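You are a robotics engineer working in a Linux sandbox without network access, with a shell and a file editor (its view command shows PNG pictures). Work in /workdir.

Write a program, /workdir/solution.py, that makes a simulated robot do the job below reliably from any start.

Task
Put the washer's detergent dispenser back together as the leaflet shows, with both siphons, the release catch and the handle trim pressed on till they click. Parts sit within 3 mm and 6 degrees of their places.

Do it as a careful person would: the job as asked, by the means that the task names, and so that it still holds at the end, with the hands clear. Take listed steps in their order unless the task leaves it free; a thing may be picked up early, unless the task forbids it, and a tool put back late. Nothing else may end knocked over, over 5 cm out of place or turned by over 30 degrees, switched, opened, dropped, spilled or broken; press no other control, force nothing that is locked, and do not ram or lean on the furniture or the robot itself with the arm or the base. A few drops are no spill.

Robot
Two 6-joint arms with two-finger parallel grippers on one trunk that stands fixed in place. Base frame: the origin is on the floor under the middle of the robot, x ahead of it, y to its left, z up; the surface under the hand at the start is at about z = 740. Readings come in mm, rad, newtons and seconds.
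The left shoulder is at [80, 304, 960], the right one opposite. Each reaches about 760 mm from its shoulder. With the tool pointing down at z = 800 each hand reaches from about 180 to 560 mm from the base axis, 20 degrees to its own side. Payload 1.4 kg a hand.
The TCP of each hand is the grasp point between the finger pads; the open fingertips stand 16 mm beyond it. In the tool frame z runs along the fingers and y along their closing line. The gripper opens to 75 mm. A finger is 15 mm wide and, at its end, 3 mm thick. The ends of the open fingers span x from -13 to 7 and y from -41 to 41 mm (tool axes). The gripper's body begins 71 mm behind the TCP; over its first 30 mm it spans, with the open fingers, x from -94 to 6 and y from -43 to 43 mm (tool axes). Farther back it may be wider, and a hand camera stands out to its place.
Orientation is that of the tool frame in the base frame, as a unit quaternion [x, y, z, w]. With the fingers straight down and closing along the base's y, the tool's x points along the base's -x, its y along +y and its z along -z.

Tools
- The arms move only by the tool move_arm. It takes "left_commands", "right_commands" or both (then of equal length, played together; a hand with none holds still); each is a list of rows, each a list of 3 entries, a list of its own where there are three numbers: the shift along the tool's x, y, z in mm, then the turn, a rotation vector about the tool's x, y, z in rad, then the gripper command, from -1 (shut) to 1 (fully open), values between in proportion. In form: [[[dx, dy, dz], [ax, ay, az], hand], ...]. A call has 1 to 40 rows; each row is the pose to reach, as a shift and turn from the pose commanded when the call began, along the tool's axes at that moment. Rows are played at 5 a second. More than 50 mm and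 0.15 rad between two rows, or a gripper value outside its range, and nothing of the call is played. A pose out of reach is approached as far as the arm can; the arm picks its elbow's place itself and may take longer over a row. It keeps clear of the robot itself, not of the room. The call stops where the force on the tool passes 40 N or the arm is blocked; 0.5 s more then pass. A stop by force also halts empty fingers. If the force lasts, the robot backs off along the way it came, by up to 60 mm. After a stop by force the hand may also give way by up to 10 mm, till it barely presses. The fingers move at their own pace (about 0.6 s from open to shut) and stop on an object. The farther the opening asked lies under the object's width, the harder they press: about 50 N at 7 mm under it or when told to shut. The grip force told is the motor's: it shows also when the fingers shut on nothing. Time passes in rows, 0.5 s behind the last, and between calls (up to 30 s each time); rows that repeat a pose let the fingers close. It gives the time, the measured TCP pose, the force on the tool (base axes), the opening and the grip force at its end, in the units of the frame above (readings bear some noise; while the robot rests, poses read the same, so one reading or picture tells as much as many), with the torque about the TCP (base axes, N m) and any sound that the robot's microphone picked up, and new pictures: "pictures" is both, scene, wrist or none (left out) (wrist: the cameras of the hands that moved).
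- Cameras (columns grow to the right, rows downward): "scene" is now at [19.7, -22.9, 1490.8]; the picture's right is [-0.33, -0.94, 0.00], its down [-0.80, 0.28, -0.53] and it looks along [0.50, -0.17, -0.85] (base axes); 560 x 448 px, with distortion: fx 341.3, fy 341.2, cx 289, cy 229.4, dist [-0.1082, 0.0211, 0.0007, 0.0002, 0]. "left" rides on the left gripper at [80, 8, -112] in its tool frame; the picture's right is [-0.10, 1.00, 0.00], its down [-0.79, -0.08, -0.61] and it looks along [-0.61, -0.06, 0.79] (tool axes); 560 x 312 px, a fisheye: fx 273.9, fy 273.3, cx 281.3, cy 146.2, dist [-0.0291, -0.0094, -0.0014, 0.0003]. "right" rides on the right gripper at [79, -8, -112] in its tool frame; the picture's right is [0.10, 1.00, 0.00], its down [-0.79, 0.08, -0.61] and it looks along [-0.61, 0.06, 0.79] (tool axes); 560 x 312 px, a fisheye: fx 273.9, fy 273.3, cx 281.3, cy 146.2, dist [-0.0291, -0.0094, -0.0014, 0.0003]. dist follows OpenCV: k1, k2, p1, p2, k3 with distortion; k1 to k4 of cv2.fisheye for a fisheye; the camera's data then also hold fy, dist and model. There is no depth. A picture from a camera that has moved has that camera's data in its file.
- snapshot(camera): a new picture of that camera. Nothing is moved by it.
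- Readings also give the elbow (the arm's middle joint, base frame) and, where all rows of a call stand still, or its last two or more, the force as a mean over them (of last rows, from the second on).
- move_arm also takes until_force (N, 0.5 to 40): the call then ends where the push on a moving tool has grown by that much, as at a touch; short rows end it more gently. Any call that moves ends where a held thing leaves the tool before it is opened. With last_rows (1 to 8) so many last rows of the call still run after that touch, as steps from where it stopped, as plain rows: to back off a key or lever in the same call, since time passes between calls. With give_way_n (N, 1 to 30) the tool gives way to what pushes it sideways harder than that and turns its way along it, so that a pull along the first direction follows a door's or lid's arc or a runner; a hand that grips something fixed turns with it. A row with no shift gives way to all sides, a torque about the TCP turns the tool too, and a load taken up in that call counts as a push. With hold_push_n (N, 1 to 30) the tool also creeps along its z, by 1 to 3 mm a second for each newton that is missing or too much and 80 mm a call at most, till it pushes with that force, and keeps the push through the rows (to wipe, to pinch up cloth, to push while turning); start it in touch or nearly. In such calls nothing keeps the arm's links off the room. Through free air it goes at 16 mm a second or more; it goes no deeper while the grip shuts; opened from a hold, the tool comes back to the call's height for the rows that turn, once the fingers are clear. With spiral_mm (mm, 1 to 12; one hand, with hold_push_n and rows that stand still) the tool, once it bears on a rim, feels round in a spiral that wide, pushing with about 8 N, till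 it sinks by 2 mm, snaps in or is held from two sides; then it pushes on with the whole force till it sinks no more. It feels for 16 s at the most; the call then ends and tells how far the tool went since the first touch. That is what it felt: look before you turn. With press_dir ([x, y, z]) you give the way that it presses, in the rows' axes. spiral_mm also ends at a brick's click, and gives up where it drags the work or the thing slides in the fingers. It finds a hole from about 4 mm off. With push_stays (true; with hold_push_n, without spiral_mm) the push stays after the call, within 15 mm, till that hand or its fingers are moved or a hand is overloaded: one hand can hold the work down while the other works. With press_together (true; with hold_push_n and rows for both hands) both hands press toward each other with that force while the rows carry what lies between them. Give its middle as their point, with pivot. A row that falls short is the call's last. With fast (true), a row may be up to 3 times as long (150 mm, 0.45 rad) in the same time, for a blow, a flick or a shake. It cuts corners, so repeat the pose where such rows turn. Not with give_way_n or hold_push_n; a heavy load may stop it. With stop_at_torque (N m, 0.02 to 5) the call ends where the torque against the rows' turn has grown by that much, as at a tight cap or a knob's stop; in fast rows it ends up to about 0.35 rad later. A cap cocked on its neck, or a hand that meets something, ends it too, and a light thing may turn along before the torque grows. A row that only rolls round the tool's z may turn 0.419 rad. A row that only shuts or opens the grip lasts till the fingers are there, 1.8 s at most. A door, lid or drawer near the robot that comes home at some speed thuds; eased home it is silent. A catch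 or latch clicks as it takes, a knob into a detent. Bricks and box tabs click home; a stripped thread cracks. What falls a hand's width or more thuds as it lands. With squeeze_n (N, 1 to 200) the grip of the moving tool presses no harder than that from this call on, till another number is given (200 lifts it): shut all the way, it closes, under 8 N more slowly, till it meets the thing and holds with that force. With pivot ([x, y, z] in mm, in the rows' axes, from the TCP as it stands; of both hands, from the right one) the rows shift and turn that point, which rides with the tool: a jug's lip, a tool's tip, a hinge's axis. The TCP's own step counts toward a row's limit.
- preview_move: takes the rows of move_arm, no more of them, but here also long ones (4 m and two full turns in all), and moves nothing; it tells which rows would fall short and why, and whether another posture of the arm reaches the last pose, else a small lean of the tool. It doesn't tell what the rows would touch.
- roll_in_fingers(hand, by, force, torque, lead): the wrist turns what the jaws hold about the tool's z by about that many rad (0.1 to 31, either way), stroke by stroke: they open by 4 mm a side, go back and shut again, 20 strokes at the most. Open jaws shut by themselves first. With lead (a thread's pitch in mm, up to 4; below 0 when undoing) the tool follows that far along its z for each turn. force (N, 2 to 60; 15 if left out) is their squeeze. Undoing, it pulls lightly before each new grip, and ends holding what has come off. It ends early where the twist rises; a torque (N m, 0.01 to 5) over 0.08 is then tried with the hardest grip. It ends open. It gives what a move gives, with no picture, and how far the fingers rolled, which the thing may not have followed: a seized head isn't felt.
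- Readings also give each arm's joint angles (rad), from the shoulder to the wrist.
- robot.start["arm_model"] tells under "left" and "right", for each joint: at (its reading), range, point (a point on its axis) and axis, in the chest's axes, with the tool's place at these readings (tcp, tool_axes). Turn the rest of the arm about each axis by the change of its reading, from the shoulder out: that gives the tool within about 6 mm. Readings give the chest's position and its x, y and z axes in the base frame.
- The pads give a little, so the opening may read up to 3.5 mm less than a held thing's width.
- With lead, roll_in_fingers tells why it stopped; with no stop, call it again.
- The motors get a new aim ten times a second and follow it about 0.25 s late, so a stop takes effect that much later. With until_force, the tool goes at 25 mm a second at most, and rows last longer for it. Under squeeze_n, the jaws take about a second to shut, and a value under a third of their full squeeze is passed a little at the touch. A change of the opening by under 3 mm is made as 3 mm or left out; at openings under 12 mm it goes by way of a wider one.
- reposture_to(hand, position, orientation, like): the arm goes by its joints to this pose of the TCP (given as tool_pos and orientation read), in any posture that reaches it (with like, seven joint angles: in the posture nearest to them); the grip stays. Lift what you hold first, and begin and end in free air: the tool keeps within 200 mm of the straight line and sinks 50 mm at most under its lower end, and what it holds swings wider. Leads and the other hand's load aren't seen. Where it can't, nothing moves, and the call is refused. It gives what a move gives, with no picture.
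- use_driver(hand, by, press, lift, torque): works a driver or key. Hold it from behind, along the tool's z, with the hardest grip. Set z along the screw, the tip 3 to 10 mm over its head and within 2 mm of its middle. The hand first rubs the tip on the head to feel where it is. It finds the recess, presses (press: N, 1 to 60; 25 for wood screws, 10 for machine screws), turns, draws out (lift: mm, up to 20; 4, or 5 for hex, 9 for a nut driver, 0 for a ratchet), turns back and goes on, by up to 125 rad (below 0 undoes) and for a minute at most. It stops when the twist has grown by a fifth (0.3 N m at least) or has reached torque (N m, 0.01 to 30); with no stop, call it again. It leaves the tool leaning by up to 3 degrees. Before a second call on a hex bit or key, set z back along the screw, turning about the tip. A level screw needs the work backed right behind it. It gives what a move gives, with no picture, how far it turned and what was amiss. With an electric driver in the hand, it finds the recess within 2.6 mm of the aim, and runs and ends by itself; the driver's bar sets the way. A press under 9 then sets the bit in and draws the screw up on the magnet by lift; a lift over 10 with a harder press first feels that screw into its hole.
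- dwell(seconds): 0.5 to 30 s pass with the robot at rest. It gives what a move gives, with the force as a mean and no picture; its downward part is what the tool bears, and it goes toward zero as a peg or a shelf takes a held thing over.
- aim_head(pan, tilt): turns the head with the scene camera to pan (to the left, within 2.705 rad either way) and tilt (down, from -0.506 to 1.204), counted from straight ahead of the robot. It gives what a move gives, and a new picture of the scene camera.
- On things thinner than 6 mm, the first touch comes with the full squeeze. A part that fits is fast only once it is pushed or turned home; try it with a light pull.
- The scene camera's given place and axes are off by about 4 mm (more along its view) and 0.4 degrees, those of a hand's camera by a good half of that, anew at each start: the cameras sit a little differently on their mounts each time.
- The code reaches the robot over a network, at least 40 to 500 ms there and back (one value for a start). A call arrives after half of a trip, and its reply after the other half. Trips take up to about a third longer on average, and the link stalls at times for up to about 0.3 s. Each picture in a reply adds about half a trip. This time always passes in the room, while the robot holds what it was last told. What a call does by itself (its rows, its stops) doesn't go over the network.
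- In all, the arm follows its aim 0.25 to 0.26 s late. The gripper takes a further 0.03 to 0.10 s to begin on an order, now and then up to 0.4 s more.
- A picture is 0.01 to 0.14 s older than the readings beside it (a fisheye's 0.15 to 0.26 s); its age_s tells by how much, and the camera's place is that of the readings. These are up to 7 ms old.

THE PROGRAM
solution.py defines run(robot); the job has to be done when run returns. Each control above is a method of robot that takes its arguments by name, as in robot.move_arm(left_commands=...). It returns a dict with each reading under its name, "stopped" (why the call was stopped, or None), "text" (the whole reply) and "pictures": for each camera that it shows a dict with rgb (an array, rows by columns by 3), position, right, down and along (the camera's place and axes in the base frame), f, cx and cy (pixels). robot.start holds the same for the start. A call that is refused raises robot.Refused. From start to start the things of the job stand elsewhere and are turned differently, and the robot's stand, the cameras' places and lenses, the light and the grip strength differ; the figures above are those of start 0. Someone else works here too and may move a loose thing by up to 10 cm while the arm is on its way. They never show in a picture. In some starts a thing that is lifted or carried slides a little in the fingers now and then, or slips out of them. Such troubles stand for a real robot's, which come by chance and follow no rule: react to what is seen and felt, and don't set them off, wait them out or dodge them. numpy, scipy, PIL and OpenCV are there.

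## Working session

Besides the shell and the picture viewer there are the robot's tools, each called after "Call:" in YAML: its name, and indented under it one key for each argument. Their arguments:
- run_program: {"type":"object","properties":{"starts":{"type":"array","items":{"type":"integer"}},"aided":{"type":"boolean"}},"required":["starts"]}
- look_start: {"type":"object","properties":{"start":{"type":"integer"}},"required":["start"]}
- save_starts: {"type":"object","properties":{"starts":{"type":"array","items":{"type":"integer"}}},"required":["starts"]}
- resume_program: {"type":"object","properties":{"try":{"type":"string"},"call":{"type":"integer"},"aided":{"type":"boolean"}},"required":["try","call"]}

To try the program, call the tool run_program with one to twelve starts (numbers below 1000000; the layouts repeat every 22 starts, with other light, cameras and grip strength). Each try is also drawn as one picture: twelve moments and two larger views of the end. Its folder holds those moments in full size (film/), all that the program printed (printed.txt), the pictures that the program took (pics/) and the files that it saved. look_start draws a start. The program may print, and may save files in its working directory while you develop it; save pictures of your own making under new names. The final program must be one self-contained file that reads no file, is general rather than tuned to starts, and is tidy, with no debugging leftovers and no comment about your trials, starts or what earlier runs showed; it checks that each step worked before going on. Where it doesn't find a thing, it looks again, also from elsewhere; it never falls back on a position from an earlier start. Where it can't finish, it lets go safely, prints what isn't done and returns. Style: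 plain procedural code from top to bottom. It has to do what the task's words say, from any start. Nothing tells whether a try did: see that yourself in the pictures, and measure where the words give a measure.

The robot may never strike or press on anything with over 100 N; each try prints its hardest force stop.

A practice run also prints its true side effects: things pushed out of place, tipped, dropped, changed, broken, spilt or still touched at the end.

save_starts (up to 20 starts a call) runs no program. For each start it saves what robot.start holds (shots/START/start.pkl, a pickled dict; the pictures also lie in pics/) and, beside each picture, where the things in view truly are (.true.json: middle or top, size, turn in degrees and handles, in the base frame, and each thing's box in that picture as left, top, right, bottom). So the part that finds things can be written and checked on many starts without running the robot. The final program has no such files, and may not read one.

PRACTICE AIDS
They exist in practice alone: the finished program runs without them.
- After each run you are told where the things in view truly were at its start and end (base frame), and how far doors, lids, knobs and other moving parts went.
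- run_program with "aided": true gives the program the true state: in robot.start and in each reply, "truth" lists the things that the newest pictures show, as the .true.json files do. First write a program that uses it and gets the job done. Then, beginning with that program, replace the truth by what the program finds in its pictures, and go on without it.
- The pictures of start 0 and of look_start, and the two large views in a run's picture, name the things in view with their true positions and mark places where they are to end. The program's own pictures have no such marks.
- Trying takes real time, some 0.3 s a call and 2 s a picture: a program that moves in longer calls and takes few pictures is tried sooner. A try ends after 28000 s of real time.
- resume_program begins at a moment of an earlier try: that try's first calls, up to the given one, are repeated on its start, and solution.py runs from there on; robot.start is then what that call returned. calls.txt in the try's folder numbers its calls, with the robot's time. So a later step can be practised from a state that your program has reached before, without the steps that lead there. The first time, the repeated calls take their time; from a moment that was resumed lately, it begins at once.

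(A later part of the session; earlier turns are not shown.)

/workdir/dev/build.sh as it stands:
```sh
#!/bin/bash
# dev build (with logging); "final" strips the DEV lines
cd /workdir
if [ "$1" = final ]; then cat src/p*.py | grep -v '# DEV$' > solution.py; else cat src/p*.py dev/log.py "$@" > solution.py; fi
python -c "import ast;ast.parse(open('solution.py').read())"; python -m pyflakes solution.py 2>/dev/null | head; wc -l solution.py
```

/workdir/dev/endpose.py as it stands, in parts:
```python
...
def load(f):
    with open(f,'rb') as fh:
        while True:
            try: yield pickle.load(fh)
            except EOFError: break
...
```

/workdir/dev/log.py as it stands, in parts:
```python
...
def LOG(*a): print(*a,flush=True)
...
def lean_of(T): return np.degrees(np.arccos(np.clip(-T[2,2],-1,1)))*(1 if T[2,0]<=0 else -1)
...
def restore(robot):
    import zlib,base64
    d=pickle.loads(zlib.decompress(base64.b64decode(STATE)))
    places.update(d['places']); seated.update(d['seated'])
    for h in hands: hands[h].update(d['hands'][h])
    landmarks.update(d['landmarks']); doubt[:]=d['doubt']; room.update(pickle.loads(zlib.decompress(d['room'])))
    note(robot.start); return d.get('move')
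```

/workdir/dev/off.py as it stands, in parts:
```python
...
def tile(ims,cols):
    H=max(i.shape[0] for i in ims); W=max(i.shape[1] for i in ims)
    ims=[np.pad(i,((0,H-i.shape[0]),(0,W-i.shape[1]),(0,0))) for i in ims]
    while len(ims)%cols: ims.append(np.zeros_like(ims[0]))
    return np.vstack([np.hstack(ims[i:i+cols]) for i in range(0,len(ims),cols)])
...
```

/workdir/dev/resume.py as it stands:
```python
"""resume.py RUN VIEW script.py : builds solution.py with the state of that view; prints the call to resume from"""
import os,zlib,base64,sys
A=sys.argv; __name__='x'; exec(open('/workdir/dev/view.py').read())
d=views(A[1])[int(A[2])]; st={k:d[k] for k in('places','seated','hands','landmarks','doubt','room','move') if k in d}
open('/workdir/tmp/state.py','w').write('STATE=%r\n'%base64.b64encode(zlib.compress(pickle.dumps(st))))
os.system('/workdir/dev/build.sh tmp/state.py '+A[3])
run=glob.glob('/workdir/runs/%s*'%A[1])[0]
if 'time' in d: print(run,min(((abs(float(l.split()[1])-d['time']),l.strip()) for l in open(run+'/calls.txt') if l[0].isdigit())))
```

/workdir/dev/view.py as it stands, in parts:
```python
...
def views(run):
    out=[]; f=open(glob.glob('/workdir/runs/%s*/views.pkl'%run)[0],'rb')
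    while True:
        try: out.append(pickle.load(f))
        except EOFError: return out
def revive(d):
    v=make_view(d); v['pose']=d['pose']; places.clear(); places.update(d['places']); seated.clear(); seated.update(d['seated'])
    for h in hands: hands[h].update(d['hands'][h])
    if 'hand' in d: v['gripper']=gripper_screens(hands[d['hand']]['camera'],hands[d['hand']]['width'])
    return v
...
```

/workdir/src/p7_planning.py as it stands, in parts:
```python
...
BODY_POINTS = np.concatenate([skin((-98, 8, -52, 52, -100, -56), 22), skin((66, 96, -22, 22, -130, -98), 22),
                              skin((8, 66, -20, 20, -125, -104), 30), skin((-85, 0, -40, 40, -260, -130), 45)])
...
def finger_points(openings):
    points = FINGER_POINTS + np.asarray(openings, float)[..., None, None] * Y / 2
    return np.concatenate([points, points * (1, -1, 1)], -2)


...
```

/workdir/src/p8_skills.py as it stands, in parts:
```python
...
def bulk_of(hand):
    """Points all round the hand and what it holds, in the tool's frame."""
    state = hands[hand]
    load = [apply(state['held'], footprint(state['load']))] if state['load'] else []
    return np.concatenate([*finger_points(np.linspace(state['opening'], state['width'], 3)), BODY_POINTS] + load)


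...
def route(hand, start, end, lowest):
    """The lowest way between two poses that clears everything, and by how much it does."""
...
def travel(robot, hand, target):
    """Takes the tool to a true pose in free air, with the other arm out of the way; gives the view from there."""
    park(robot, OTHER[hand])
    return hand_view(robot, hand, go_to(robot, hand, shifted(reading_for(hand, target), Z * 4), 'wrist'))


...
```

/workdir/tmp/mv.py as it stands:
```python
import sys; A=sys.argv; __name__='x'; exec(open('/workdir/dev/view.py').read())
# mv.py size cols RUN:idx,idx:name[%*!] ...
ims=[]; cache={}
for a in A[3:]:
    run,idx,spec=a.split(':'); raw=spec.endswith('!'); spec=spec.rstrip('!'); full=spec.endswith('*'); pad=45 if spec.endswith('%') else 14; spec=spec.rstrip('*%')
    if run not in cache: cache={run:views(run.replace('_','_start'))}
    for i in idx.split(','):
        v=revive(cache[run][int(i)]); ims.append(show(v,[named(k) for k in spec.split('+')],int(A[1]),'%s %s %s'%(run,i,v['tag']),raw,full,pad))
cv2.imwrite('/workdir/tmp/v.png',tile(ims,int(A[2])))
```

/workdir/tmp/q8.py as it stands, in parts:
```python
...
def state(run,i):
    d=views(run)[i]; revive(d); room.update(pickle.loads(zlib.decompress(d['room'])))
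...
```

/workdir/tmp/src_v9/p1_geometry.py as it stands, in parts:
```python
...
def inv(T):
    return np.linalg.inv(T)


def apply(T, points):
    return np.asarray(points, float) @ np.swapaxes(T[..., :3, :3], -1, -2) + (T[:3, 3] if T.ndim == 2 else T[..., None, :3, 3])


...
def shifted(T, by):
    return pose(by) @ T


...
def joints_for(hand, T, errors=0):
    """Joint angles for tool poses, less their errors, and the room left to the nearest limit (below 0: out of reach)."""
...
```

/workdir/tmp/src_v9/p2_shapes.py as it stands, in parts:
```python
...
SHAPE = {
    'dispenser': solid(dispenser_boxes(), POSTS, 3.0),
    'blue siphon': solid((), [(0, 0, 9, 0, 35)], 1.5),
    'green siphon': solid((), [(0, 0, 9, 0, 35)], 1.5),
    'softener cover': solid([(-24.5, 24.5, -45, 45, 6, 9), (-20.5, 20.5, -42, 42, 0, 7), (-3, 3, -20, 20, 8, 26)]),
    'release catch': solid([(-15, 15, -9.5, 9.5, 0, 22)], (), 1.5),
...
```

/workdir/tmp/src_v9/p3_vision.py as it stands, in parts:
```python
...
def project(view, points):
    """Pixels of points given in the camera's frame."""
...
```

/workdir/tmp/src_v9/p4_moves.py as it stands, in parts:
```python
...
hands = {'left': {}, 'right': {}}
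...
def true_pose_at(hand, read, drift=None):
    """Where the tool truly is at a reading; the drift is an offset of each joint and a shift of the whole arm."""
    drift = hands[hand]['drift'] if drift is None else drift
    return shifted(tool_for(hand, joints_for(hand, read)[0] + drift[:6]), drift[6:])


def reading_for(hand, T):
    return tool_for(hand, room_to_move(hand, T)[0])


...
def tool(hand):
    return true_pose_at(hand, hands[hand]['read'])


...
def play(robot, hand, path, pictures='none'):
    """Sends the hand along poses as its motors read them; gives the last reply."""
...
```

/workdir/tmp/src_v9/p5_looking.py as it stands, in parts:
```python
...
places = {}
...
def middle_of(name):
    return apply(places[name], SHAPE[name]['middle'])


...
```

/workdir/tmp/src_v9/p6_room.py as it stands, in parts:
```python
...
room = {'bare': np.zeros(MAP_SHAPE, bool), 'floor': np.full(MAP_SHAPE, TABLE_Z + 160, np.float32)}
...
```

Call:
resume_program:
  try: "046_start366"
  call: 214

```text
start 366: the program ran to its end; ended at 1080 s after 110 calls; force stops 0; side effects: none; picture: runs/047_start366/film.png
truly, at the start (base frame, mm): detergent dispenser middle [542.0, 242.0, 768.0], turned -88.0 degrees; gel flap middle [528.0, 570.0, 779.0], turned -124.0 degrees; bleach baffle middle [472.0, 487.0, 779.0], turned -124.0 degrees; softener cover middle [654.0, 10.0, 753.0], turned 53.0 degrees; front panel middle [307.0, 285.0, 776.0], turned -81.0 degrees; blue siphon middle [549.0, -13.0, 749.0], turned -159.0 degrees; green siphon middle [337.0, -99.0, 749.0], turned 13.0 degrees; release catch middle [711.0, -89.0, 751.0], turned 67.0 degrees; handle trim middle [477.0, 64.0, 747.0], turned 134.0 degrees; drying mat middle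 [532.0, 242.0, 741.0], turned -88.0 degrees; slotted rest middle [533.0, 506.0, 750.0], turned -124.0 degrees
truly, at the end (base frame, mm): detergent dispenser middle [493.0, 242.0, 768.0], turned -179.0 degrees; gel flap middle [528.0, 570.0, 779.0], turned -124.0 degrees; bleach baffle middle [472.0, 487.0, 779.0], turned -124.0 degrees; softener cover middle [483.0, 194.0, 800.0], turned 1.0 degrees; front panel middle [425.0, -117.0, 754.0], turned 128.0 degrees; green siphon middle [439.0, 185.0, 768.0], turned 50.0 degrees; release catch middle [539.0, 162.0, 794.0], turned -179.0 degrees; handle trim middle [477.0, 64.0, 747.0], turned 134.0 degrees; drying mat middle [532.0, 242.0, 741.0], turned -88.0 degrees; leaflet middle [838.0, 337.0, 873.0], turned -89.0 degrees; slotted rest middle [533.0, 506.0, 750.0], turned -124.0 degrees
...................................................................................................................................................................................................................................................................................................................................................................................................................................................................................................................................................................................................................................................................................................................................................................................................................................................................................................................................................................................................................................................................................................................................................................................................................................................................................................................................................................................................................................................................................................................................................................................................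................................................................................................................................................................................................................................................................................................................................................................................................................................................................................................................................................................................................................................................................................................................................................................................................................................................................................................................................................................................................
```

```bash
cd /workdir && grep -v "^\.\.\.\." runs/047_start366/printed.txt | cut -c1-230 | head -70
```

```text
inspect release catch right 0.99 [721.1 -84.1 750.9] [ 0. -0.  1.]
#0 mouth release catch 22.0 0.12
tight route -348.48653524850715
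inspect front panel left 0.96 [304.5 287.1 776.3] [-0. -0.  1.]
#1 plan rake release catch 11.5 left w16+24 lean 0->0 skew 0 roll 91->-20 m 0.46 0.55 to [391.  48.] up [0. 0. 1.] yaw -150 gap 24 (array([ 0,  0, 60]), None)
  pick 0.73 [-0.9 -3.2 50.6][ 0.2  0.2 -0.9] anchor [ 2.6 -0.3 -1.1]
#2   pick 0.85 [ 1.8  2.6 20.4][-0.5  0.2  0.3] anchor [ 2.4 -0.2 -1.3]
#3   pick 0.81 [ 2.2 -0.9  0.7][ 0.1 -0.1  0.2] anchor [ 2.2 -0.4 -1.4]
#4   pick 0.85 [ 1.9  0.1 -0.9][ 0.  -0.1  0.3] anchor [ 2.2 -1.6 -1.4]
#5   pick 0.81 [-0.8  0.8 -0.2][ 0.2 -0.1 -0.2] anchor [ 2.2 -1.5 -1.6]
#6   shut 15.6 [-0.2 -0.  -0.5][-0.  -0.2  0. ]
    slid? 0.85 0.95 [np.int64(55), np.int64(55)] [-0.9  0.   0.6][ 0.2 -0.2 -0.1]
  lifted 0.85 15.6 [-0.7  0.1 -0.6][ 0.1 -0.3 -0.1]
#7   over spot 1.00 15.6 [-0.5  0.1 -0.3][ 0.1 -0.1  0.1]
#8   down [-2.1 -0.2  1.8][-0.1  0.4 -0.1]
#9 inspect release catch right 1.00 [717.3 -88.4 750.8] [ 0. -0.  1.]
#10 mouth release catch 22.0 0.05
tight route -353.0098014975804
inspect front panel left 0.85 [385.2  42.2 776.7] [0. 0. 1.]
#11 plan rake release catch 10.3 left w16+24 lean 59->59 skew 0 roll -18->-2 m 0.49 0.32 to [700. -18.] up [0. 0. 1.] yaw -120 gap 24 (array([20,  0, 60]), ('release catch', array([ -61. , -105.7,    0. ])))
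  pick 0.94 [28.2  0.7 40.8][ 0.1 -0.   0.1] anchor [2.2 0.  0.6]
#12   pick 0.67 [ 3.   1.1 18.1][-0.2  0.1 -0. ] anchor [ 1.3 -0.3  1.6]
#13   pick 0.54 [0.3 1.8 0.9][-1.6  0.3 -0.9] anchor [5.4 0.9 1.7]
#14   pick 0.70 [ 2.5 -4.3 -2.4][ 1.6 -0.5  0.6] anchor [ 1.  -0.   1.4]
#15   pick 0.85 [ 0.7 -0.   0.7][0.4 0.5 0.1] anchor [ 1.3 -0.3  1.4]
#16   shut 15.2 [ 0.6 -0.   0.8][-0.   0.5 -0. ]
    slid? 0.90 0.88 [np.int64(57), np.int64(57)] [-0.  -0.1  0.2][-0.   0.2  0.4]
  lifted 0.90 15.2 [ 0.6 -0.   0.8][-0.   0.6  0.3]
#17   over spot 0.82 15.2 [-0.   0.   0.1][-0.1  0.2  0.3]
#18   down [-4.1 -0.2  7.3][-0.1  1.   0.1]
#19 #20   over spot 0.83 15.2 [-0.1  0.  -0.2][0.  0.1 0.2]
#21   down [-2.2 -1.1  5.5][-0.3  0.6 -0.2]
#22 inspect release catch right 1.00 [ 678.4 -159.2  751. ] [0. 0. 1.]
#23 mouth release catch 22.0 0.08
plan release catch 6.8 right w19+26 lean 49->49 skew 20 roll -21->-28 m 0.50 0.89 to [295.  90.] up [0. 0. 1.] yaw 0 gap 24
  pick 0.93 [20.8 -6.1 43.8][-0.1 -0.2 -0. ] anchor [ 3.5 -1.7  1.4]
#24   pick 0.75 [ 4.9 -3.1 19.5][-0.8 -0.1 -0.9] anchor [ 5.6 -1.8  3. ]
#25   pick 0.76 [ 1.6  1.3 -0.3][ 2.2 -0.   1.7] anchor [ 2.4 -4.2 -2.2]
#26   shut 18.0 [ 0.5  0.  -1.2][0.  0.1 0. ]
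    slid? 0.00 0.28 [np.int64(36), np.int64(38)] [ -5.3   0.1 -12. ][-0.   0.   0.1]
    slid? 0.00 0.48 [np.int64(36), np.int64(25)] [-4.4 -0.1 -7.8][  0.1 -29.2  -0.1]
  lifted 0.00 18.0 [ 0.5  0.  -1.2][0.  0.1 0. ]
#27     slid? 0.06 0.08 [np.int64(36), np.int64(36)] [-0.   0.1  0. ][-0. -0.  0.]
    slid? 0.06 0.19 [np.int64(36), np.int64(44)] [0.3 0.  0.8][ -0.  -24.5   0. ]
  over spot 0.06 18.0 [-0. -0.  0.][ 0.  0. -0.]
#28   down [ -2.2   1.9 -14.4][ 0.4  0.7 -0. ]
#29 inspect release catch left 1.00 [293.3 103.1 751. ] [-0. -0.  1.]
#30 mouth release catch 22.0 0.10
plan release catch 1.5 left w30+24 lean 0->0 skew 0 roll 33->101 m 0.99 0.28 to SEAT up [ 0. -0.  1.] yaw 91 gap 9
  pick 0.98 [-4.4 -0.5 48. ][ 0.3 -0.6 -1.9] anchor [ 1.9 -0.2  0.2]
#31   pick 0.93 [ 3.5  0.1 22.4][-0.4  0.6  0. ] anchor [ 1.9 -0.3  0.2]
#32   pick 0.90 [ 1.6 -0.5  0.2][-0.1 -0.   0.5] anchor [ 1.1 -1.   0.3]
#33   shut 29.2 [ 1.9  0.  -1. ][ 0.  -0.2 -0. ]
  lifted 0.94 29.2 [ 1.8 -0.  -1.4][ 0.  -0.4  0.1]
#34     slid? 0.67 0.64 [np.int64(70), np.int64(70)] [ 0.1  0.  -0.2][0.1 0.1 0.1]
  ins 0.88 0.67 [ 2.5  0.5 38.2] [-0.2  0.6 -0.2] hand 29.2 [ 0.  -0.  -0.1][0. 0. 0.]
#35   ins 0.89 0.94 [-1.6 -0.9 13.1] [0.2 0.2 0.4] hand 29.2 [-0.1  0.1 -0.3][-0.  -0.2  0. ]
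#36   ins 0.94 0.87 [ 0.7 -2.3 10.4] [0.3 0.4 0.1] hand 29.2 [-0.1  0.1 -0.3][-0.  -0.1  0.1]
#37   ins 0.94 0.85 [-1.9 -2.  18.1] [-0.  -0.4  0.2] hand 29.2 [-0.1  0.1 -0.3][-0.  -0.2  0. ]
#38   ins 0.92 0.91 [-0.1 -0.  14.6] [ 0.  -0.2  0.1] hand 29.2 [-0.1  0.1 -0.3][-0.  -0.2  0.1]
#39   tap [0. 0.] [-0.5  0.1  9.3] level 7.0
  ins 0.90 0.91 [-0.   0.9 14.3] [-0.2  0.1 -0.2] hand 29.2 [-0.1  0.1 -0.3][-0.  -0.2  0.1]
#40   tap [0.2 1.5] [-0.2  1.2  9.3] level 9.3
    slid? 0.64 0.77 [np.int64(70), np.int64(70)] [0.2 0.  0. ][ 0.   0.5 -0.1]
    SLID
  ins 0.89 0.77 [ 1.7  1.5 11.6] [-0.8  0.4 -0.2] hand 29.2 [0. 0. 0.][0. 0. 0.]
#41   ins 0.92 0.90 [-0.  -1.3 14.7] [0.2 0.3 0.2] hand 29.2 [-0.2  0.1 -0.7][-0.  -0.2  0.1]
#42   tap [ 0.  -1.5] [-0.  -1.3  4.2] level 9.3
  ins 0.88 0.89 [-0.4 -0.6  0.3] [-0.3  0.3  0.3] hand 29.2 [-0.1  0.2 -0.4][-0. -0.  0.]
#43   home? release catch 0.98 [0.1 0.8 0.1][-0.  0. -1.]
```

```bash
cd /workdir && python tmp/mv.py 520 3 "047_366:17,18,19,20,21,22,23,24,27:front panel*"
```

```text
(no output)
```

View /workdir/tmp/v.png

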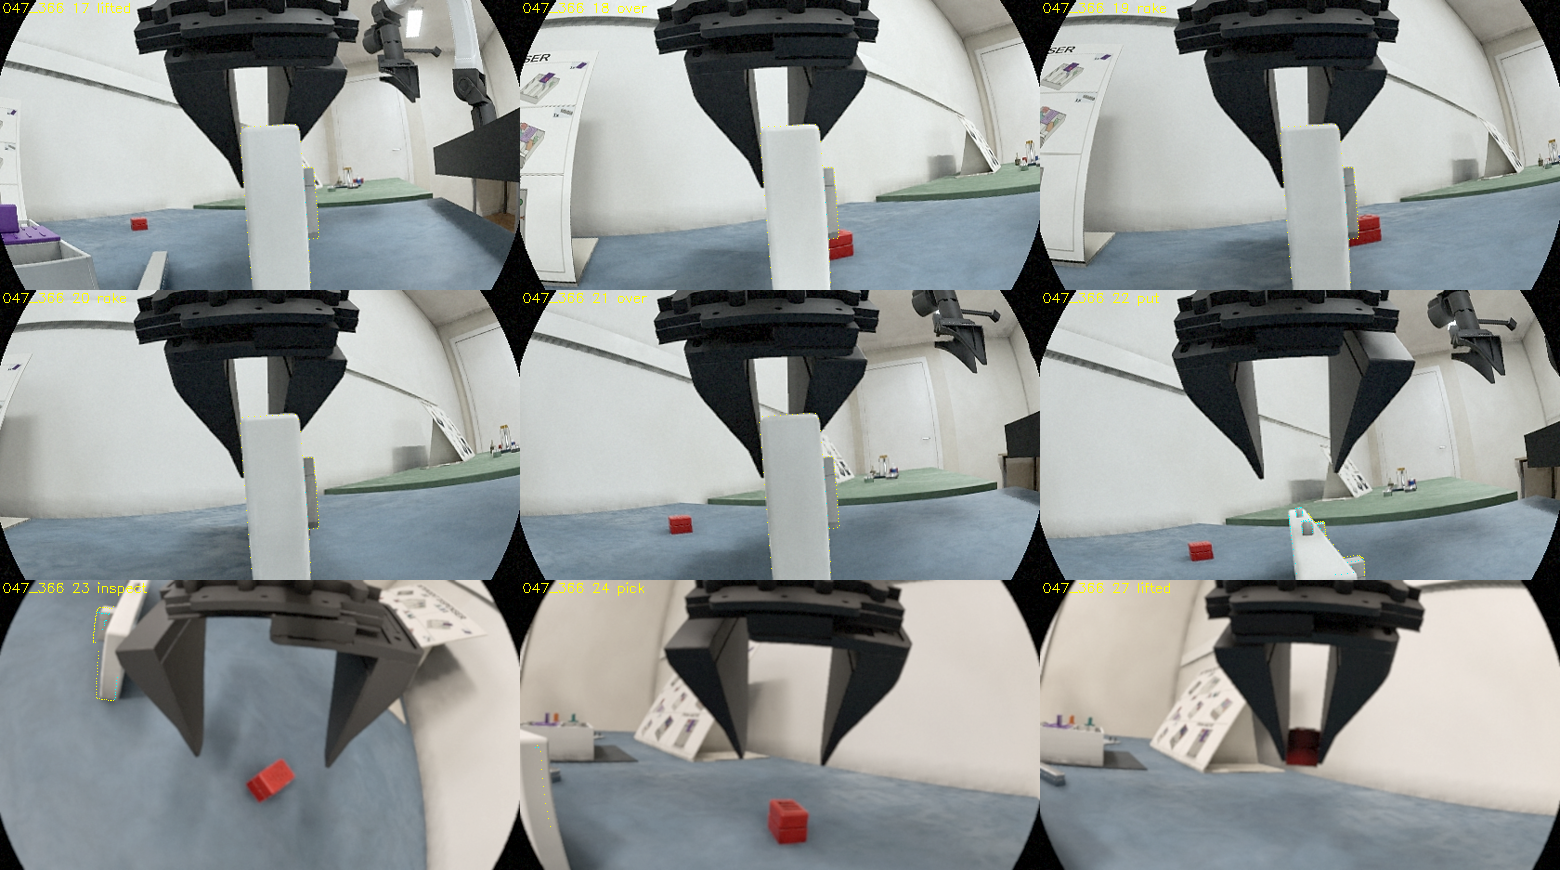

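View /workdir/runs/047_start366/film.png

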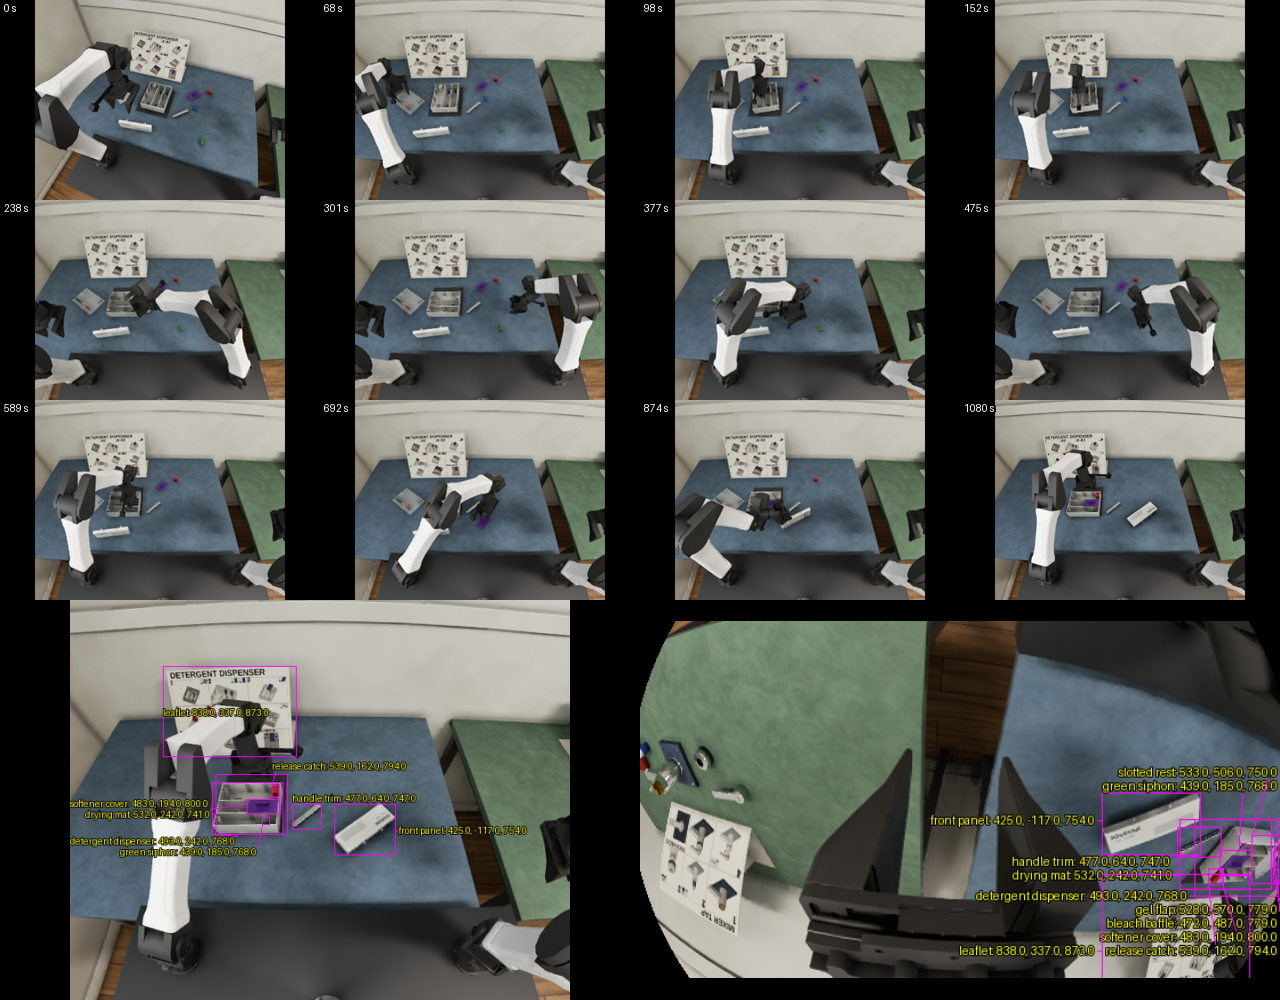

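```bash
cd /workdir && cat > tmp/t_clear.py <<'EOF'
import sys; A=sys.argv; __name__='x'; exec(open('/workdir/dev/view.py').read())
from scipy.spatial import cKDTree
V=views('047_start366')
v=revive(V[23]); P=apply(places['front panel'],SHAPE['front panel']['skin']); tree=cKDTree(P); print(middle_of('front panel'), V[23]['time'],V[24]['time'],V[27]['time'],V[28]['time'])
f=open('runs/047_start366/calls.pkl','rb'); C=[]
while True:
    try: C.append(pickle.load(f))
    except EOFError: break
prev=None
for c in C:
    if V[22]['time']<=c['time']<=V[30]['time']:
        h=c['hand']; T=true_pose_at(h,c['read']); d,_=tree.query(apply(T,BODY_POINTS)); k=d.argmin()
        print('%.1f'%c['time'],h,T[:3,3].round(),'d %.0f'%d.min(),BODY_POINTS[k].round(),apply(T,BODY_POINTS[k]).round(),np.round(c['force'],0))
EOF
python tmp/t_clear.py; grep -n "thud\|heard" runs/047_start366/printed.txt | cut -c1-200
```

```text
[476.69 -91.01 776.5 ] 936.1 947.8 955.6 961.9
919.5 left [470. -66. 854.] d 59 [ 81.  -7. -98.] [402.  39. 828.] [ 1. -1. -0.]
927.5 left [196. 440. 997.] d 489 [-98. -52. -56.] [ 291.  389. 1059.] [ 1. -2.  0.]
936.1 right [ 640. -181.  812.] d 38 [-34.  52. -56.] [ 561. -162.  835.] [-2.  0.  0.]
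947.8 right [ 655. -176.  812.] d 60 [  8.  52. -56.] [ 584. -167.  842.] [0. 1. 1.]
949.6 right [ 665. -173.  785.] d 51 [  8.  52. -85.] [ 578. -179.  834.] [ 1. -0.  1.]
951.6 right [ 674. -170.  765.] d 49 [   8.   52. -100.] [ 578. -185.  823.] [7. 1. 0.]
953.7 right [ 674. -170.  763.] d 47 [   8.   52. -100.] [ 578. -184.  822.] [ 3.  1. -0.]
955.6 right [ 676. -170.  796.] d 67 [  8.  52. -85.] [ 589. -177.  846.] [ 1. -0.  1.]
961.9 right [288.  74. 794.] d 95 [  8. -52. -71.] [340.  15. 834.] [-1. -1. -0.]
963.3 right [300.  87. 788.] d 86 [  8. -52. -85.] [351.  15. 836.] [-0. -0.  1.]
965.2 right [295.  81. 770.] d 84 [  8. -52. -85.] [347.  10. 819.] [-0.  0.  1.]
966.6 right [296.  80. 767.] d 83 [   8.  -52. -100.] [347.  -2. 825.] [-0. -0.  0.]
968.1 right [295.  80. 762.] d 83 [   8.  -52. -100.] [346.  -2. 820.] [ 0. -0. -0.]
969.6 right [294.  80. 758.] d 83 [   8.  -52. -100.] [346.  -2. 816.] [-1. -1.  1.]
971.0 right [294.  80. 754.] d 82 [   8.  -52. -100.] [347.  -2. 812.] [-1.  0.  1.]
972.5 right [295.  81. 751.] d 82 [   8.  -52. -100.] [347.  -1. 809.] [-0. -0.  1.]
973.9 right [297.  82. 751.] d 80 [   8.  -52. -100.] [348.  -0. 808.] [-2. -2.  3.]
975.4 right [297.  82. 751.] d 80 [   8.  -52. -100.] [348.  -0. 809.] [-1.  0.  0.]
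977.5 right [297.  82. 750.] d 81 [   8.  -52. -100.] [348.  -1. 808.] [-0. -1. -0.]
979.3 right [298.  82. 790.] d 87 [  8. -52. -85.] [350.  11. 838.] [-0.  1. -0.]
987.1 right [ 178. -460. 1000.] d 424 [-98.  52. -56.] [ 270. -402. 1059.] [ 2. -0.  0.]
993.0 left [306.  84. 817.] d 59 [-98.  10. -56.] [395.  20. 845.] [-0.  0. -0.]
77:   >> heard: snap [ 1.1 -1.8 18.3] t=1073
```

```bash
cd /workdir && cat > tmp/t_clear2.py <<'EOF'
import sys; A=sys.argv; __name__='x'; exec(open('/workdir/dev/view.py').read())
from scipy.spatial import cKDTree
import zlib
V=views('047_start366')
v=revive(V[28]); end=hands['right']['aim']
v=revive(V[27]); room.update(pickle.loads(zlib.decompress(V[27]['room']))); P=apply(places['front panel'],SHAPE['front panel']['skin']); tree=cKDTree(P)
clear,path=route('right',hands['right']['aim'],end,35); print(clear,len(path))
B=bulk_of('right')
for T in path:
    T=true_pose_at('right',T); d,_=tree.query(apply(T,B)); k=d.argmin(); print(T[:3,3].round(),'lean %d'%lean_of(T),'d %.0f'%d.min(),B[k].round(),apply(T,B[k]).round())
EOF
python tmp/t_clear2.py; python tmp/mv.py 520 3 "047_366:24,25,26,28,29,30:front panel*"
```

```text
52.27062505155425 25
[ 675. -169.  822.] lean 50 d 76 [ 81.  22. -98.] [ 565. -236.  822.]
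[ 671. -170.  847.] lean 50 d 81 [ 96.  22. -98.] [ 553. -243.  836.]
[ 667. -170.  864.] lean 50 d 88 [ 96.  22. -98.] [ 549. -243.  853.]
[ 662. -159.  865.] lean 50 d 81 [ 96.  22. -98.] [ 546. -234.  854.]
[ 655. -144.  867.] lean 50 d 72 [ 96.  22. -98.] [ 542. -223.  856.]
[ 646. -125.  868.] lean 50 d 63 [ 96.  22. -98.] [ 535. -208.  857.]
[ 634. -105.  870.] lean 50 d 56 [ 96.  22. -98.] [ 527. -193.  859.]
[619. -83. 872.] lean 50 d 55 [ 96.  22. -98.] [ 516. -176.  861.]
[601. -60. 873.] lean 50 d 56 [ 96.   7. -98.] [ 515. -167.  862.]
[580. -38. 874.] lean 50 d 55 [ 96.  22. -98.] [ 488. -141.  863.]
[557. -16. 875.] lean 50 d 54 [ 96.  -7. -98.] [ 496. -138.  865.]
[532.   4. 876.] lean 50 d 53 [ 96. -22. -98.] [ 491. -128.  865.]
[504.  22. 876.] lean 50 d 58 [ 96. -22. -98.] [ 471. -112.  866.]
[476.  38. 876.] lean 50 d 62 [23. 10. 12.] [465.  36. 850.]
[447.  51. 875.] lean 50 d 63 [23. -9. 12.] [454.  43. 850.]
[418.  61. 874.] lean 50 d 71 [23. -9. 12.] [426.  54. 849.]
[391.  69. 873.] lean 50 d 84 [ 96. -22. -98.] [388. -70. 862.]
[365.  74. 872.] lean 50 d 94 [ 96. -22. -98.] [369. -65. 861.]
[342.  77. 870.] lean 50 d 105 [ 96. -22. -98.] [352. -61. 859.]
[322.  78. 868.] lean 50 d 114 [  8. -52. -56.] [371.  28. 898.]
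[305.  79. 867.] lean 50 d 122 [  8. -52. -56.] [356.  30. 897.]
[293.  79. 866.] lean 50 d 128 [  8. -52. -56.] [345.  31. 896.]
[295.  80. 846.] lean 50 d 115 [  8. -52. -56.] [347.  32. 876.]
[295.  81. 819.] lean 50 d 100 [  8. -52. -56.] [347.  33. 848.]
[295.  80. 800.] lean 50 d 93 [  8. -52. -71.] [347.  21. 839.]
```

View /workdir/tmp/v.png

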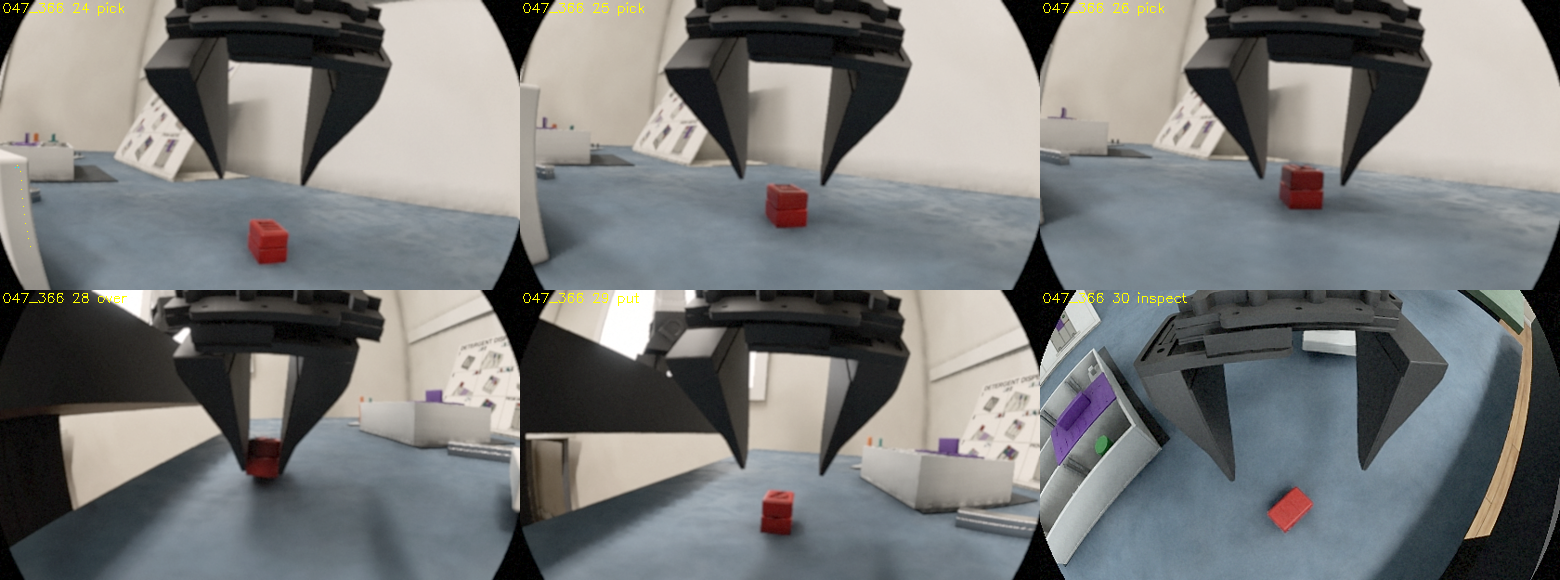

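```bash
cd /workdir && cat > tmp/t_z.py <<'EOF'
import sys; A=sys.argv; __name__='x'; exec(open('/workdir/dev/view.py').read())
V=views('047_start366'); ims=[]
for i in (25,26,28,29,30,31):
    v=revive(V[i]); im=(255*(v['rgb'][...,::-1]/255.)**.7).astype(np.uint8).copy()
    p=project(v,apply(inv(v['pose'])@places['front panel'],SHAPE['front panel']['edges'][::3,0]))
    for u in p.round().astype(int):
        if 0<=u[0]<560 and 0<=u[1]<312: im[u[1],u[0]]=(0,255,255)
    ims.append(im[::-1,::-1])
cv2.imwrite('tmp/v.png',tile(ims,3))
EOF
python tmp/t_z.py
```

```text
(no output)
```

View /workdir/tmp/v.png

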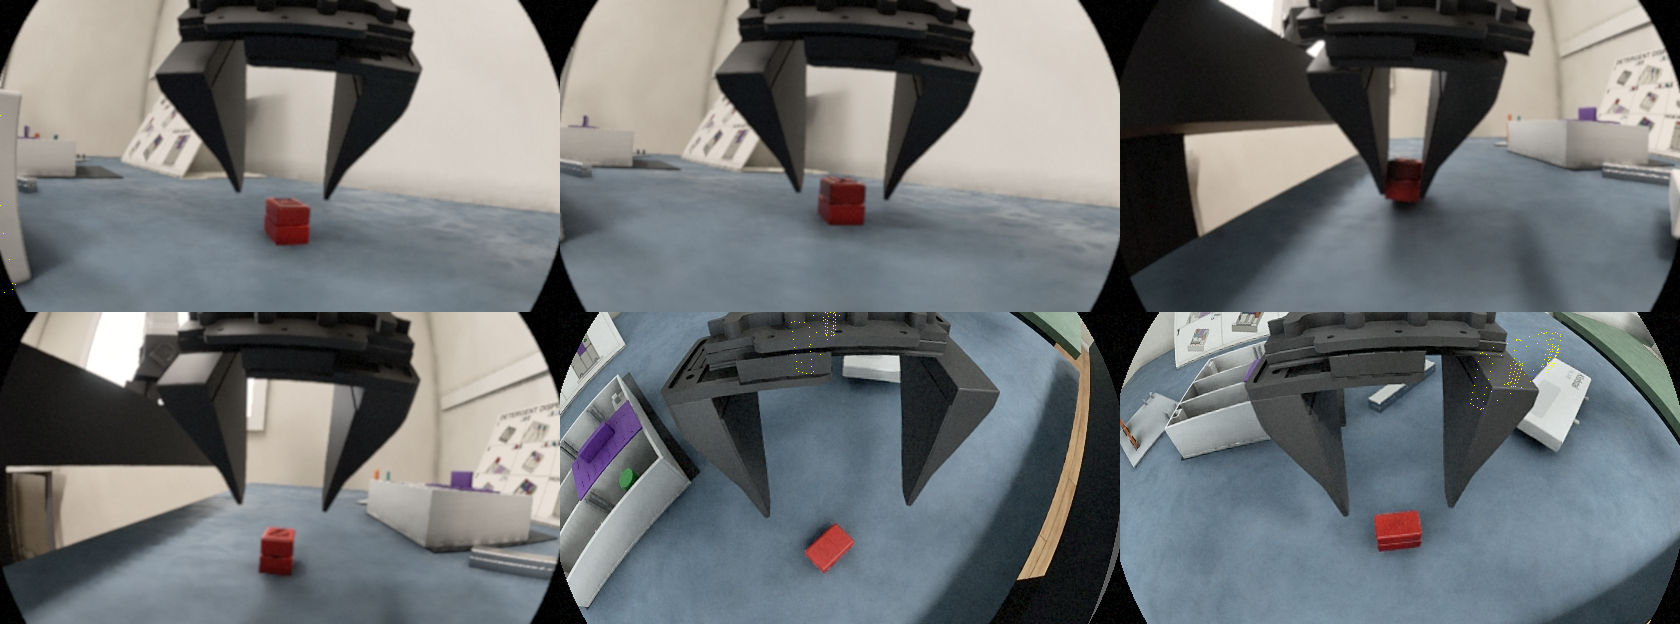

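```bash
cd /workdir && cat > tmp/t_z.py <<'EOF'
import sys; A=sys.argv; __name__='x'; exec(open('/workdir/dev/view.py').read())
V=views('047_start366'); ims=[]
for i in (17,21,22):
    v=revive(V[i]); im=(255*(v['rgb'][...,::-1]/255.)**.6).astype(np.uint8).copy()
    T=tool('right'); p=project(v,apply(inv(v['pose'])@T,np.concatenate([BODY_POINTS,finger_points(75)])))
    c=project(v,apply(inv(v['pose'])@T,np.array([0,0,-110.]))).astype(int); lo=np.clip(c-70,0,(420,172)); sc=4
    im=cv2.resize(im[lo[1]:lo[1]+140,lo[0]:lo[0]+140],None,fx=sc,fy=sc,interpolation=cv2.INTER_CUBIC)
    for u in ((p-lo+.5)*sc).round().astype(int):
        if 0<=u[0]<560 and 0<=u[1]<560: cv2.circle(im,tuple(map(int,u)),1,(0,255,255),-1)
    ims.append(im[::-1,::-1])
cv2.imwrite('tmp/v.png',tile(ims,3))
EOF
python tmp/t_z.py
```

```text
(no output)
```

View /workdir/tmp/v.png

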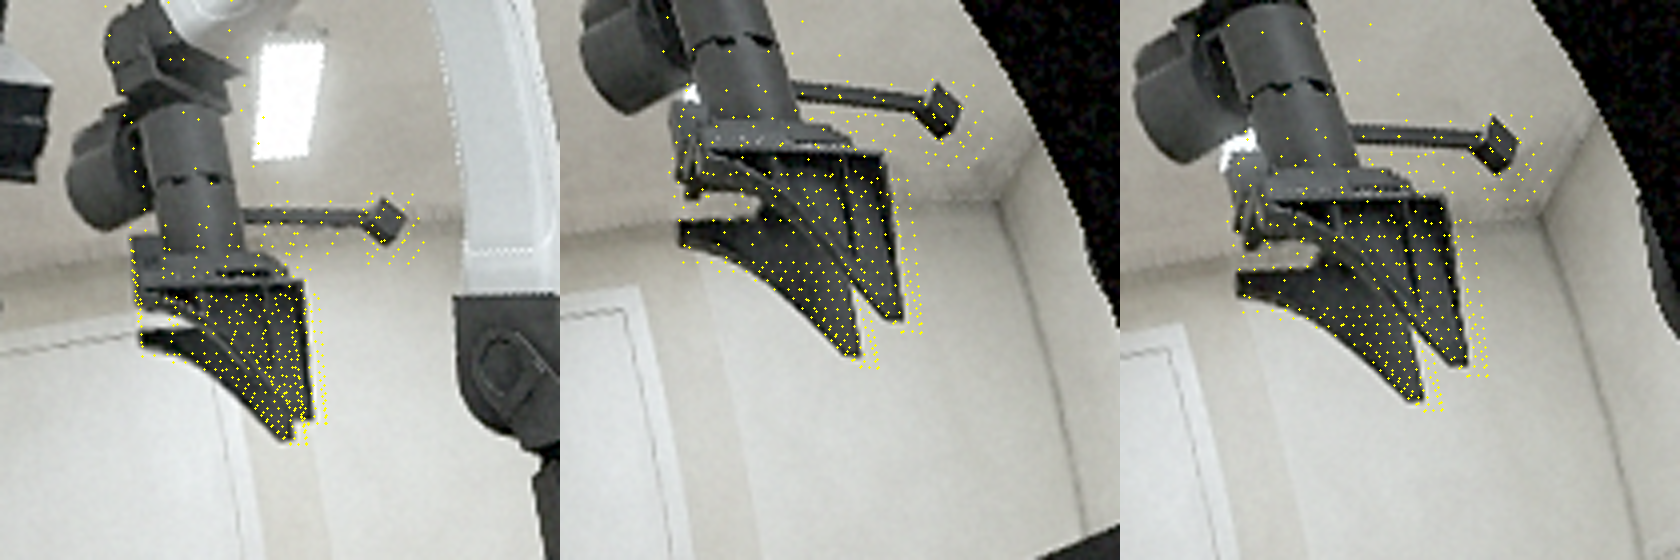

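```bash
cd /workdir && cat > dev/r5.py <<'EOF'

def run(robot):
    move=restore(robot)
    def shot(k): 
        r=robot.aim_head(pan=-0.15,tilt=0.98); cv2.imwrite('s%d.png'%k,r['pictures']['scene']['rgb'][...,::-1])
    shot(0)
    hand='right'; state=hands[hand]
    end=shifted(reading_for(hand, shifted(move['goal'], Z * 30) @ inv(state['held'])), Z * 4)
    clear,path=route(hand,state['aim'],end,35)
    play(robot,hand,path[:10]); shot(1); LOG(tool(hand)[:3,3],path[9][:3,3],hands[hand]['joints'],joints_for(hand,path[9])[0])
    play(robot,hand,path[10:14]); shot(2); LOG(tool(hand)[:3,3],path[13][:3,3])
    play(robot,hand,path[14:]); shot(3); LOG(tool(hand)[:3,3],path[-1][:3,3])
    LOG('t=%.0f' % NOW[0],'\n'+'.'*2500)
EOF
python dev/resume.py 047_start366 27 dev/r5.py
```

```text
2349 solution.py
/workdir/runs/047_start366 (0.0, '269 955.6 s move_arm')
```

Call:
resume_program:
  try: "047_start366"
  call: 269

```text
start 366: the program ran to its end; ended at 969 s after 8 calls; force stops 0; side effects: dd release is still touched; picture: runs/048_start366/film.png
truly, at the start (base frame, mm): detergent dispenser middle [542.0, 242.0, 768.0], turned -88.0 degrees; gel flap middle [528.0, 570.0, 779.0], turned -124.0 degrees; bleach baffle middle [472.0, 487.0, 779.0], turned -124.0 degrees; softener cover middle [654.0, 10.0, 753.0], turned 53.0 degrees; front panel middle [307.0, 285.0, 776.0], turned -81.0 degrees; blue siphon middle [549.0, -13.0, 749.0], turned -159.0 degrees; green siphon middle [337.0, -99.0, 749.0], turned 13.0 degrees; release catch middle [711.0, -89.0, 751.0], turned 67.0 degrees; handle trim middle [477.0, 64.0, 747.0], turned 134.0 degrees; drying mat middle [532.0, 242.0, 741.0], turned -88.0 degrees; slotted rest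 middle [533.0, 506.0, 750.0], turned -124.0 degrees
truly, at the end (base frame, mm): detergent dispenser middle [493.0, 242.0, 768.0], turned -179.0 degrees; gel flap middle [528.0, 570.0, 779.0], turned -124.0 degrees; bleach baffle middle [472.0, 487.0, 779.0], turned -124.0 degrees; softener cover middle [482.0, 193.0, 800.0], turned 1.0 degrees; front panel middle [473.0, -91.0, 776.0], turned 120.0 degrees; green siphon middle [439.0, 185.0, 768.0], turned 50.0 degrees; release catch middle [294.0, 99.0, 799.0], turned 88.0 degrees; handle trim middle [477.0, 64.0, 747.0], turned 134.0 degrees; drying mat middle [532.0, 242.0, 741.0], turned -88.0 degrees; slotted rest middle [533.0, 506.0, 750.0], turned -124.0 degrees
.............................................................................................................................................................................................................................................................................................................................................................................................................................................................................................................................................................................................................................................................................................................................................................................................................................................................................................................................................................................................................................................................................................................................................................................................................................................................................................................................................................................................................................................................................................................................................................................................................................................................................................................................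......................................................................................................................................................................................................................................................................................................................................................................................................................................................................................................................................................................................................................................................................................................................................................................................................................................................................
```

```bash
cd /workdir && cat > dev/r5.py <<'EOF'

def run(robot):
    move=restore(robot)
    hand='right'; state=hands[hand]
    old=play
    def spy(robot,hand,path,pictures='none'):
        for T in path: LOG(T[:3,3], joints_for(hand,T)[0])
        return old(robot,hand,path,pictures)
    globals()['play']=spy
    travel(robot, hand, shifted(move['goal'], Z * 30) @ inv(state['held']))
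    LOG('t=%.0f' % NOW[0],'\n'+'.'*2500)
EOF
python dev/resume.py 047_start366 27 dev/r5.py; sed -n 266,274p runs/047_start366/calls.txt
```

```text
2347 solution.py
/workdir/runs/047_start366 (0.0, '269 955.6 s move_arm')
266 949.6 s move_arm
267 951.6 s move_arm
268 953.7 s move_arm
269 955.6 s move_arm
270 961.9 s move_arm
271 963.3 s move_arm
272 965.2 s move_arm
273 966.6 s move_arm
274 968.1 s move_arm
```

Call:
resume_program:
  try: "047_start366"
  call: 269

```text
start 366: the program ran to its end; ended at 962 s after 1 calls; force stops 0; side effects: dd release is still touched; picture: runs/049_start366/film.png
truly, at the start (base frame, mm): detergent dispenser middle [542.0, 242.0, 768.0], turned -88.0 degrees; gel flap middle [528.0, 570.0, 779.0], turned -124.0 degrees; bleach baffle middle [472.0, 487.0, 779.0], turned -124.0 degrees; softener cover middle [654.0, 10.0, 753.0], turned 53.0 degrees; front panel middle [307.0, 285.0, 776.0], turned -81.0 degrees; blue siphon middle [549.0, -13.0, 749.0], turned -159.0 degrees; green siphon middle [337.0, -99.0, 749.0], turned 13.0 degrees; release catch middle [711.0, -89.0, 751.0], turned 67.0 degrees; handle trim middle [477.0, 64.0, 747.0], turned 134.0 degrees; drying mat middle [532.0, 242.0, 741.0], turned -88.0 degrees; slotted rest middle [533.0, 506.0, 750.0], turned -124.0 degrees
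truly, at the end (base frame, mm): detergent dispenser middle [493.0, 242.0, 768.0], turned -179.0 degrees; gel flap middle [528.0, 570.0, 779.0], turned -124.0 degrees; bleach baffle middle [472.0, 487.0, 779.0], turned -124.0 degrees; softener cover middle [482.0, 193.0, 800.0], turned 1.0 degrees; front panel middle [423.0, -119.0, 754.0], turned 124.0 degrees; green siphon middle [439.0, 185.0, 768.0], turned 50.0 degrees; release catch middle [268.0, 70.0, 772.0], turned 88.0 degrees; handle trim middle [477.0, 64.0, 747.0], turned 134.0 degrees; drying mat middle [532.0, 242.0, 741.0], turned -88.0 degrees; slotted rest middle [533.0, 506.0, 750.0], turned -124.0 degrees
.................................................................................................................................................................................................................................................................................................................................................................................................................................................................................................................................................................................................................................................................................................................................................................................................................................................................................................................................................................................................................................................................................................................................................................................................................................................................................................................................................................................................................................................................................................................................................................................................................................................................................................................................................................................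..................................................................................................................................................................................................................................................................................................................................................................................................................................................................................................................................................................................................................................................................................................................................................................................................................
```

```bash
cd /workdir && grep -v "^\.\.\.\." runs/049_start366/printed.txt | cut -c1-200; grep -v "^\.\.\.\." runs/048_start366/printed.txt | cut -c1-200; cat runs/049_start366/calls.txt | tail -2
```

```text
[ 682.3 -169.8  796.5] [ 0.1  1.3  0.6  0.6  1.1 -0.4]
[ 678.6 -170.2  822. ] [ 0.1  1.3  0.6  0.6  1.1 -0.4]
[ 675.4 -170.5  839.4] [ 0.1  1.2  0.6  0.7  1.1 -0.4]
[ 670.6 -159.5  840.5] [ 0.1  1.2  0.6  0.7  1.1 -0.4]
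[ 663.5 -145.   842. ] [ 0.2  1.2  0.7  0.6  1.1 -0.4]
[ 654.1 -127.6  843.7] [ 0.2  1.1  0.7  0.6  1.1 -0.4]
[ 641.9 -108.   845.6] [ 0.2  1.1  0.8  0.6  1.1 -0.4]
[626.9 -87.1 847.5] [ 0.3  1.1  0.9  0.6  1.1 -0.4]
[609.1 -65.6 849.3] [ 0.3  1.   1.   0.5  1.1 -0.4]
[588.4 -44.3 850.9] [ 0.3  1.   1.1  0.5  1.1 -0.5]
[565.2 -24.  852.3] [ 0.4  0.9  1.2  0.5  1.1 -0.5]
[539.8  -5.2 853.4] [ 0.4  0.9  1.2  0.4  1.  -0.5]
[512.7  11.5 854.1] [ 0.5  0.8  1.3  0.4  1.  -0.5]
[484.5  25.8 854.4] [ 0.5  0.7  1.4  0.4  1.  -0.5]
[455.9  37.3 854.3] [ 0.6  0.7  1.5  0.3  1.  -0.5]
[427.7  46.2 853.8] [ 0.6  0.6  1.6  0.3  1.  -0.5]
[400.6  52.5 853. ] [ 0.7  0.6  1.7  0.3  1.  -0.5]
[375.4  56.4 851.9] [ 0.7  0.5  1.8  0.2  1.  -0.5]
[352.6  58.5 850.8] [ 0.7  0.5  1.8  0.2  1.  -0.5]
[333.   59.2 849.6] [ 0.8  0.5  1.9  0.2  1.  -0.5]
[317.   59.  848.5] [ 0.8  0.4  1.9  0.2  1.  -0.5]
[305.1  58.4 847.6] [ 0.8  0.4  2.   0.2  1.  -0.6]
[306.1  59.4 828.6] [ 0.8  0.5  2.   0.1  1.  -0.6]
[306.1  59.4 801.1] [ 0.8  0.5  2.  -0.   1.  -0.6]
[305.1  58.4 782.6] [ 0.8  0.6  2.  -0.1  1.  -0.6]
[305.1  58.4 782.6] [ 0.8  0.6  2.  -0.1  1.  -0.6]
[305.1  58.4 782.6] [ 0.8  0.6  2.  -0.1  1.  -0.6]
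t=962 
   >> stops so far: 1 | stopped in row 10 (right hand): the arm was blocked; the commanded pose is now the measured one [-6.7 -2.3 -1.3] t=960
[571.5 -41.3 864.2] [588.4 -44.3 850.9] [0.34, 0.934, 0.0, 1.14, 0.466, 1.059, -0.457] [ 0.3  1.   1.1  0.5  1.1 -0.5]
[475.1  36.2 869.8] [484.5  25.8 854.4]
[295.5  79.7 800.9] [305.1  58.4 782.6]
t=968 
269 955.6 s move_arm
270 961.8 s move_arm
```

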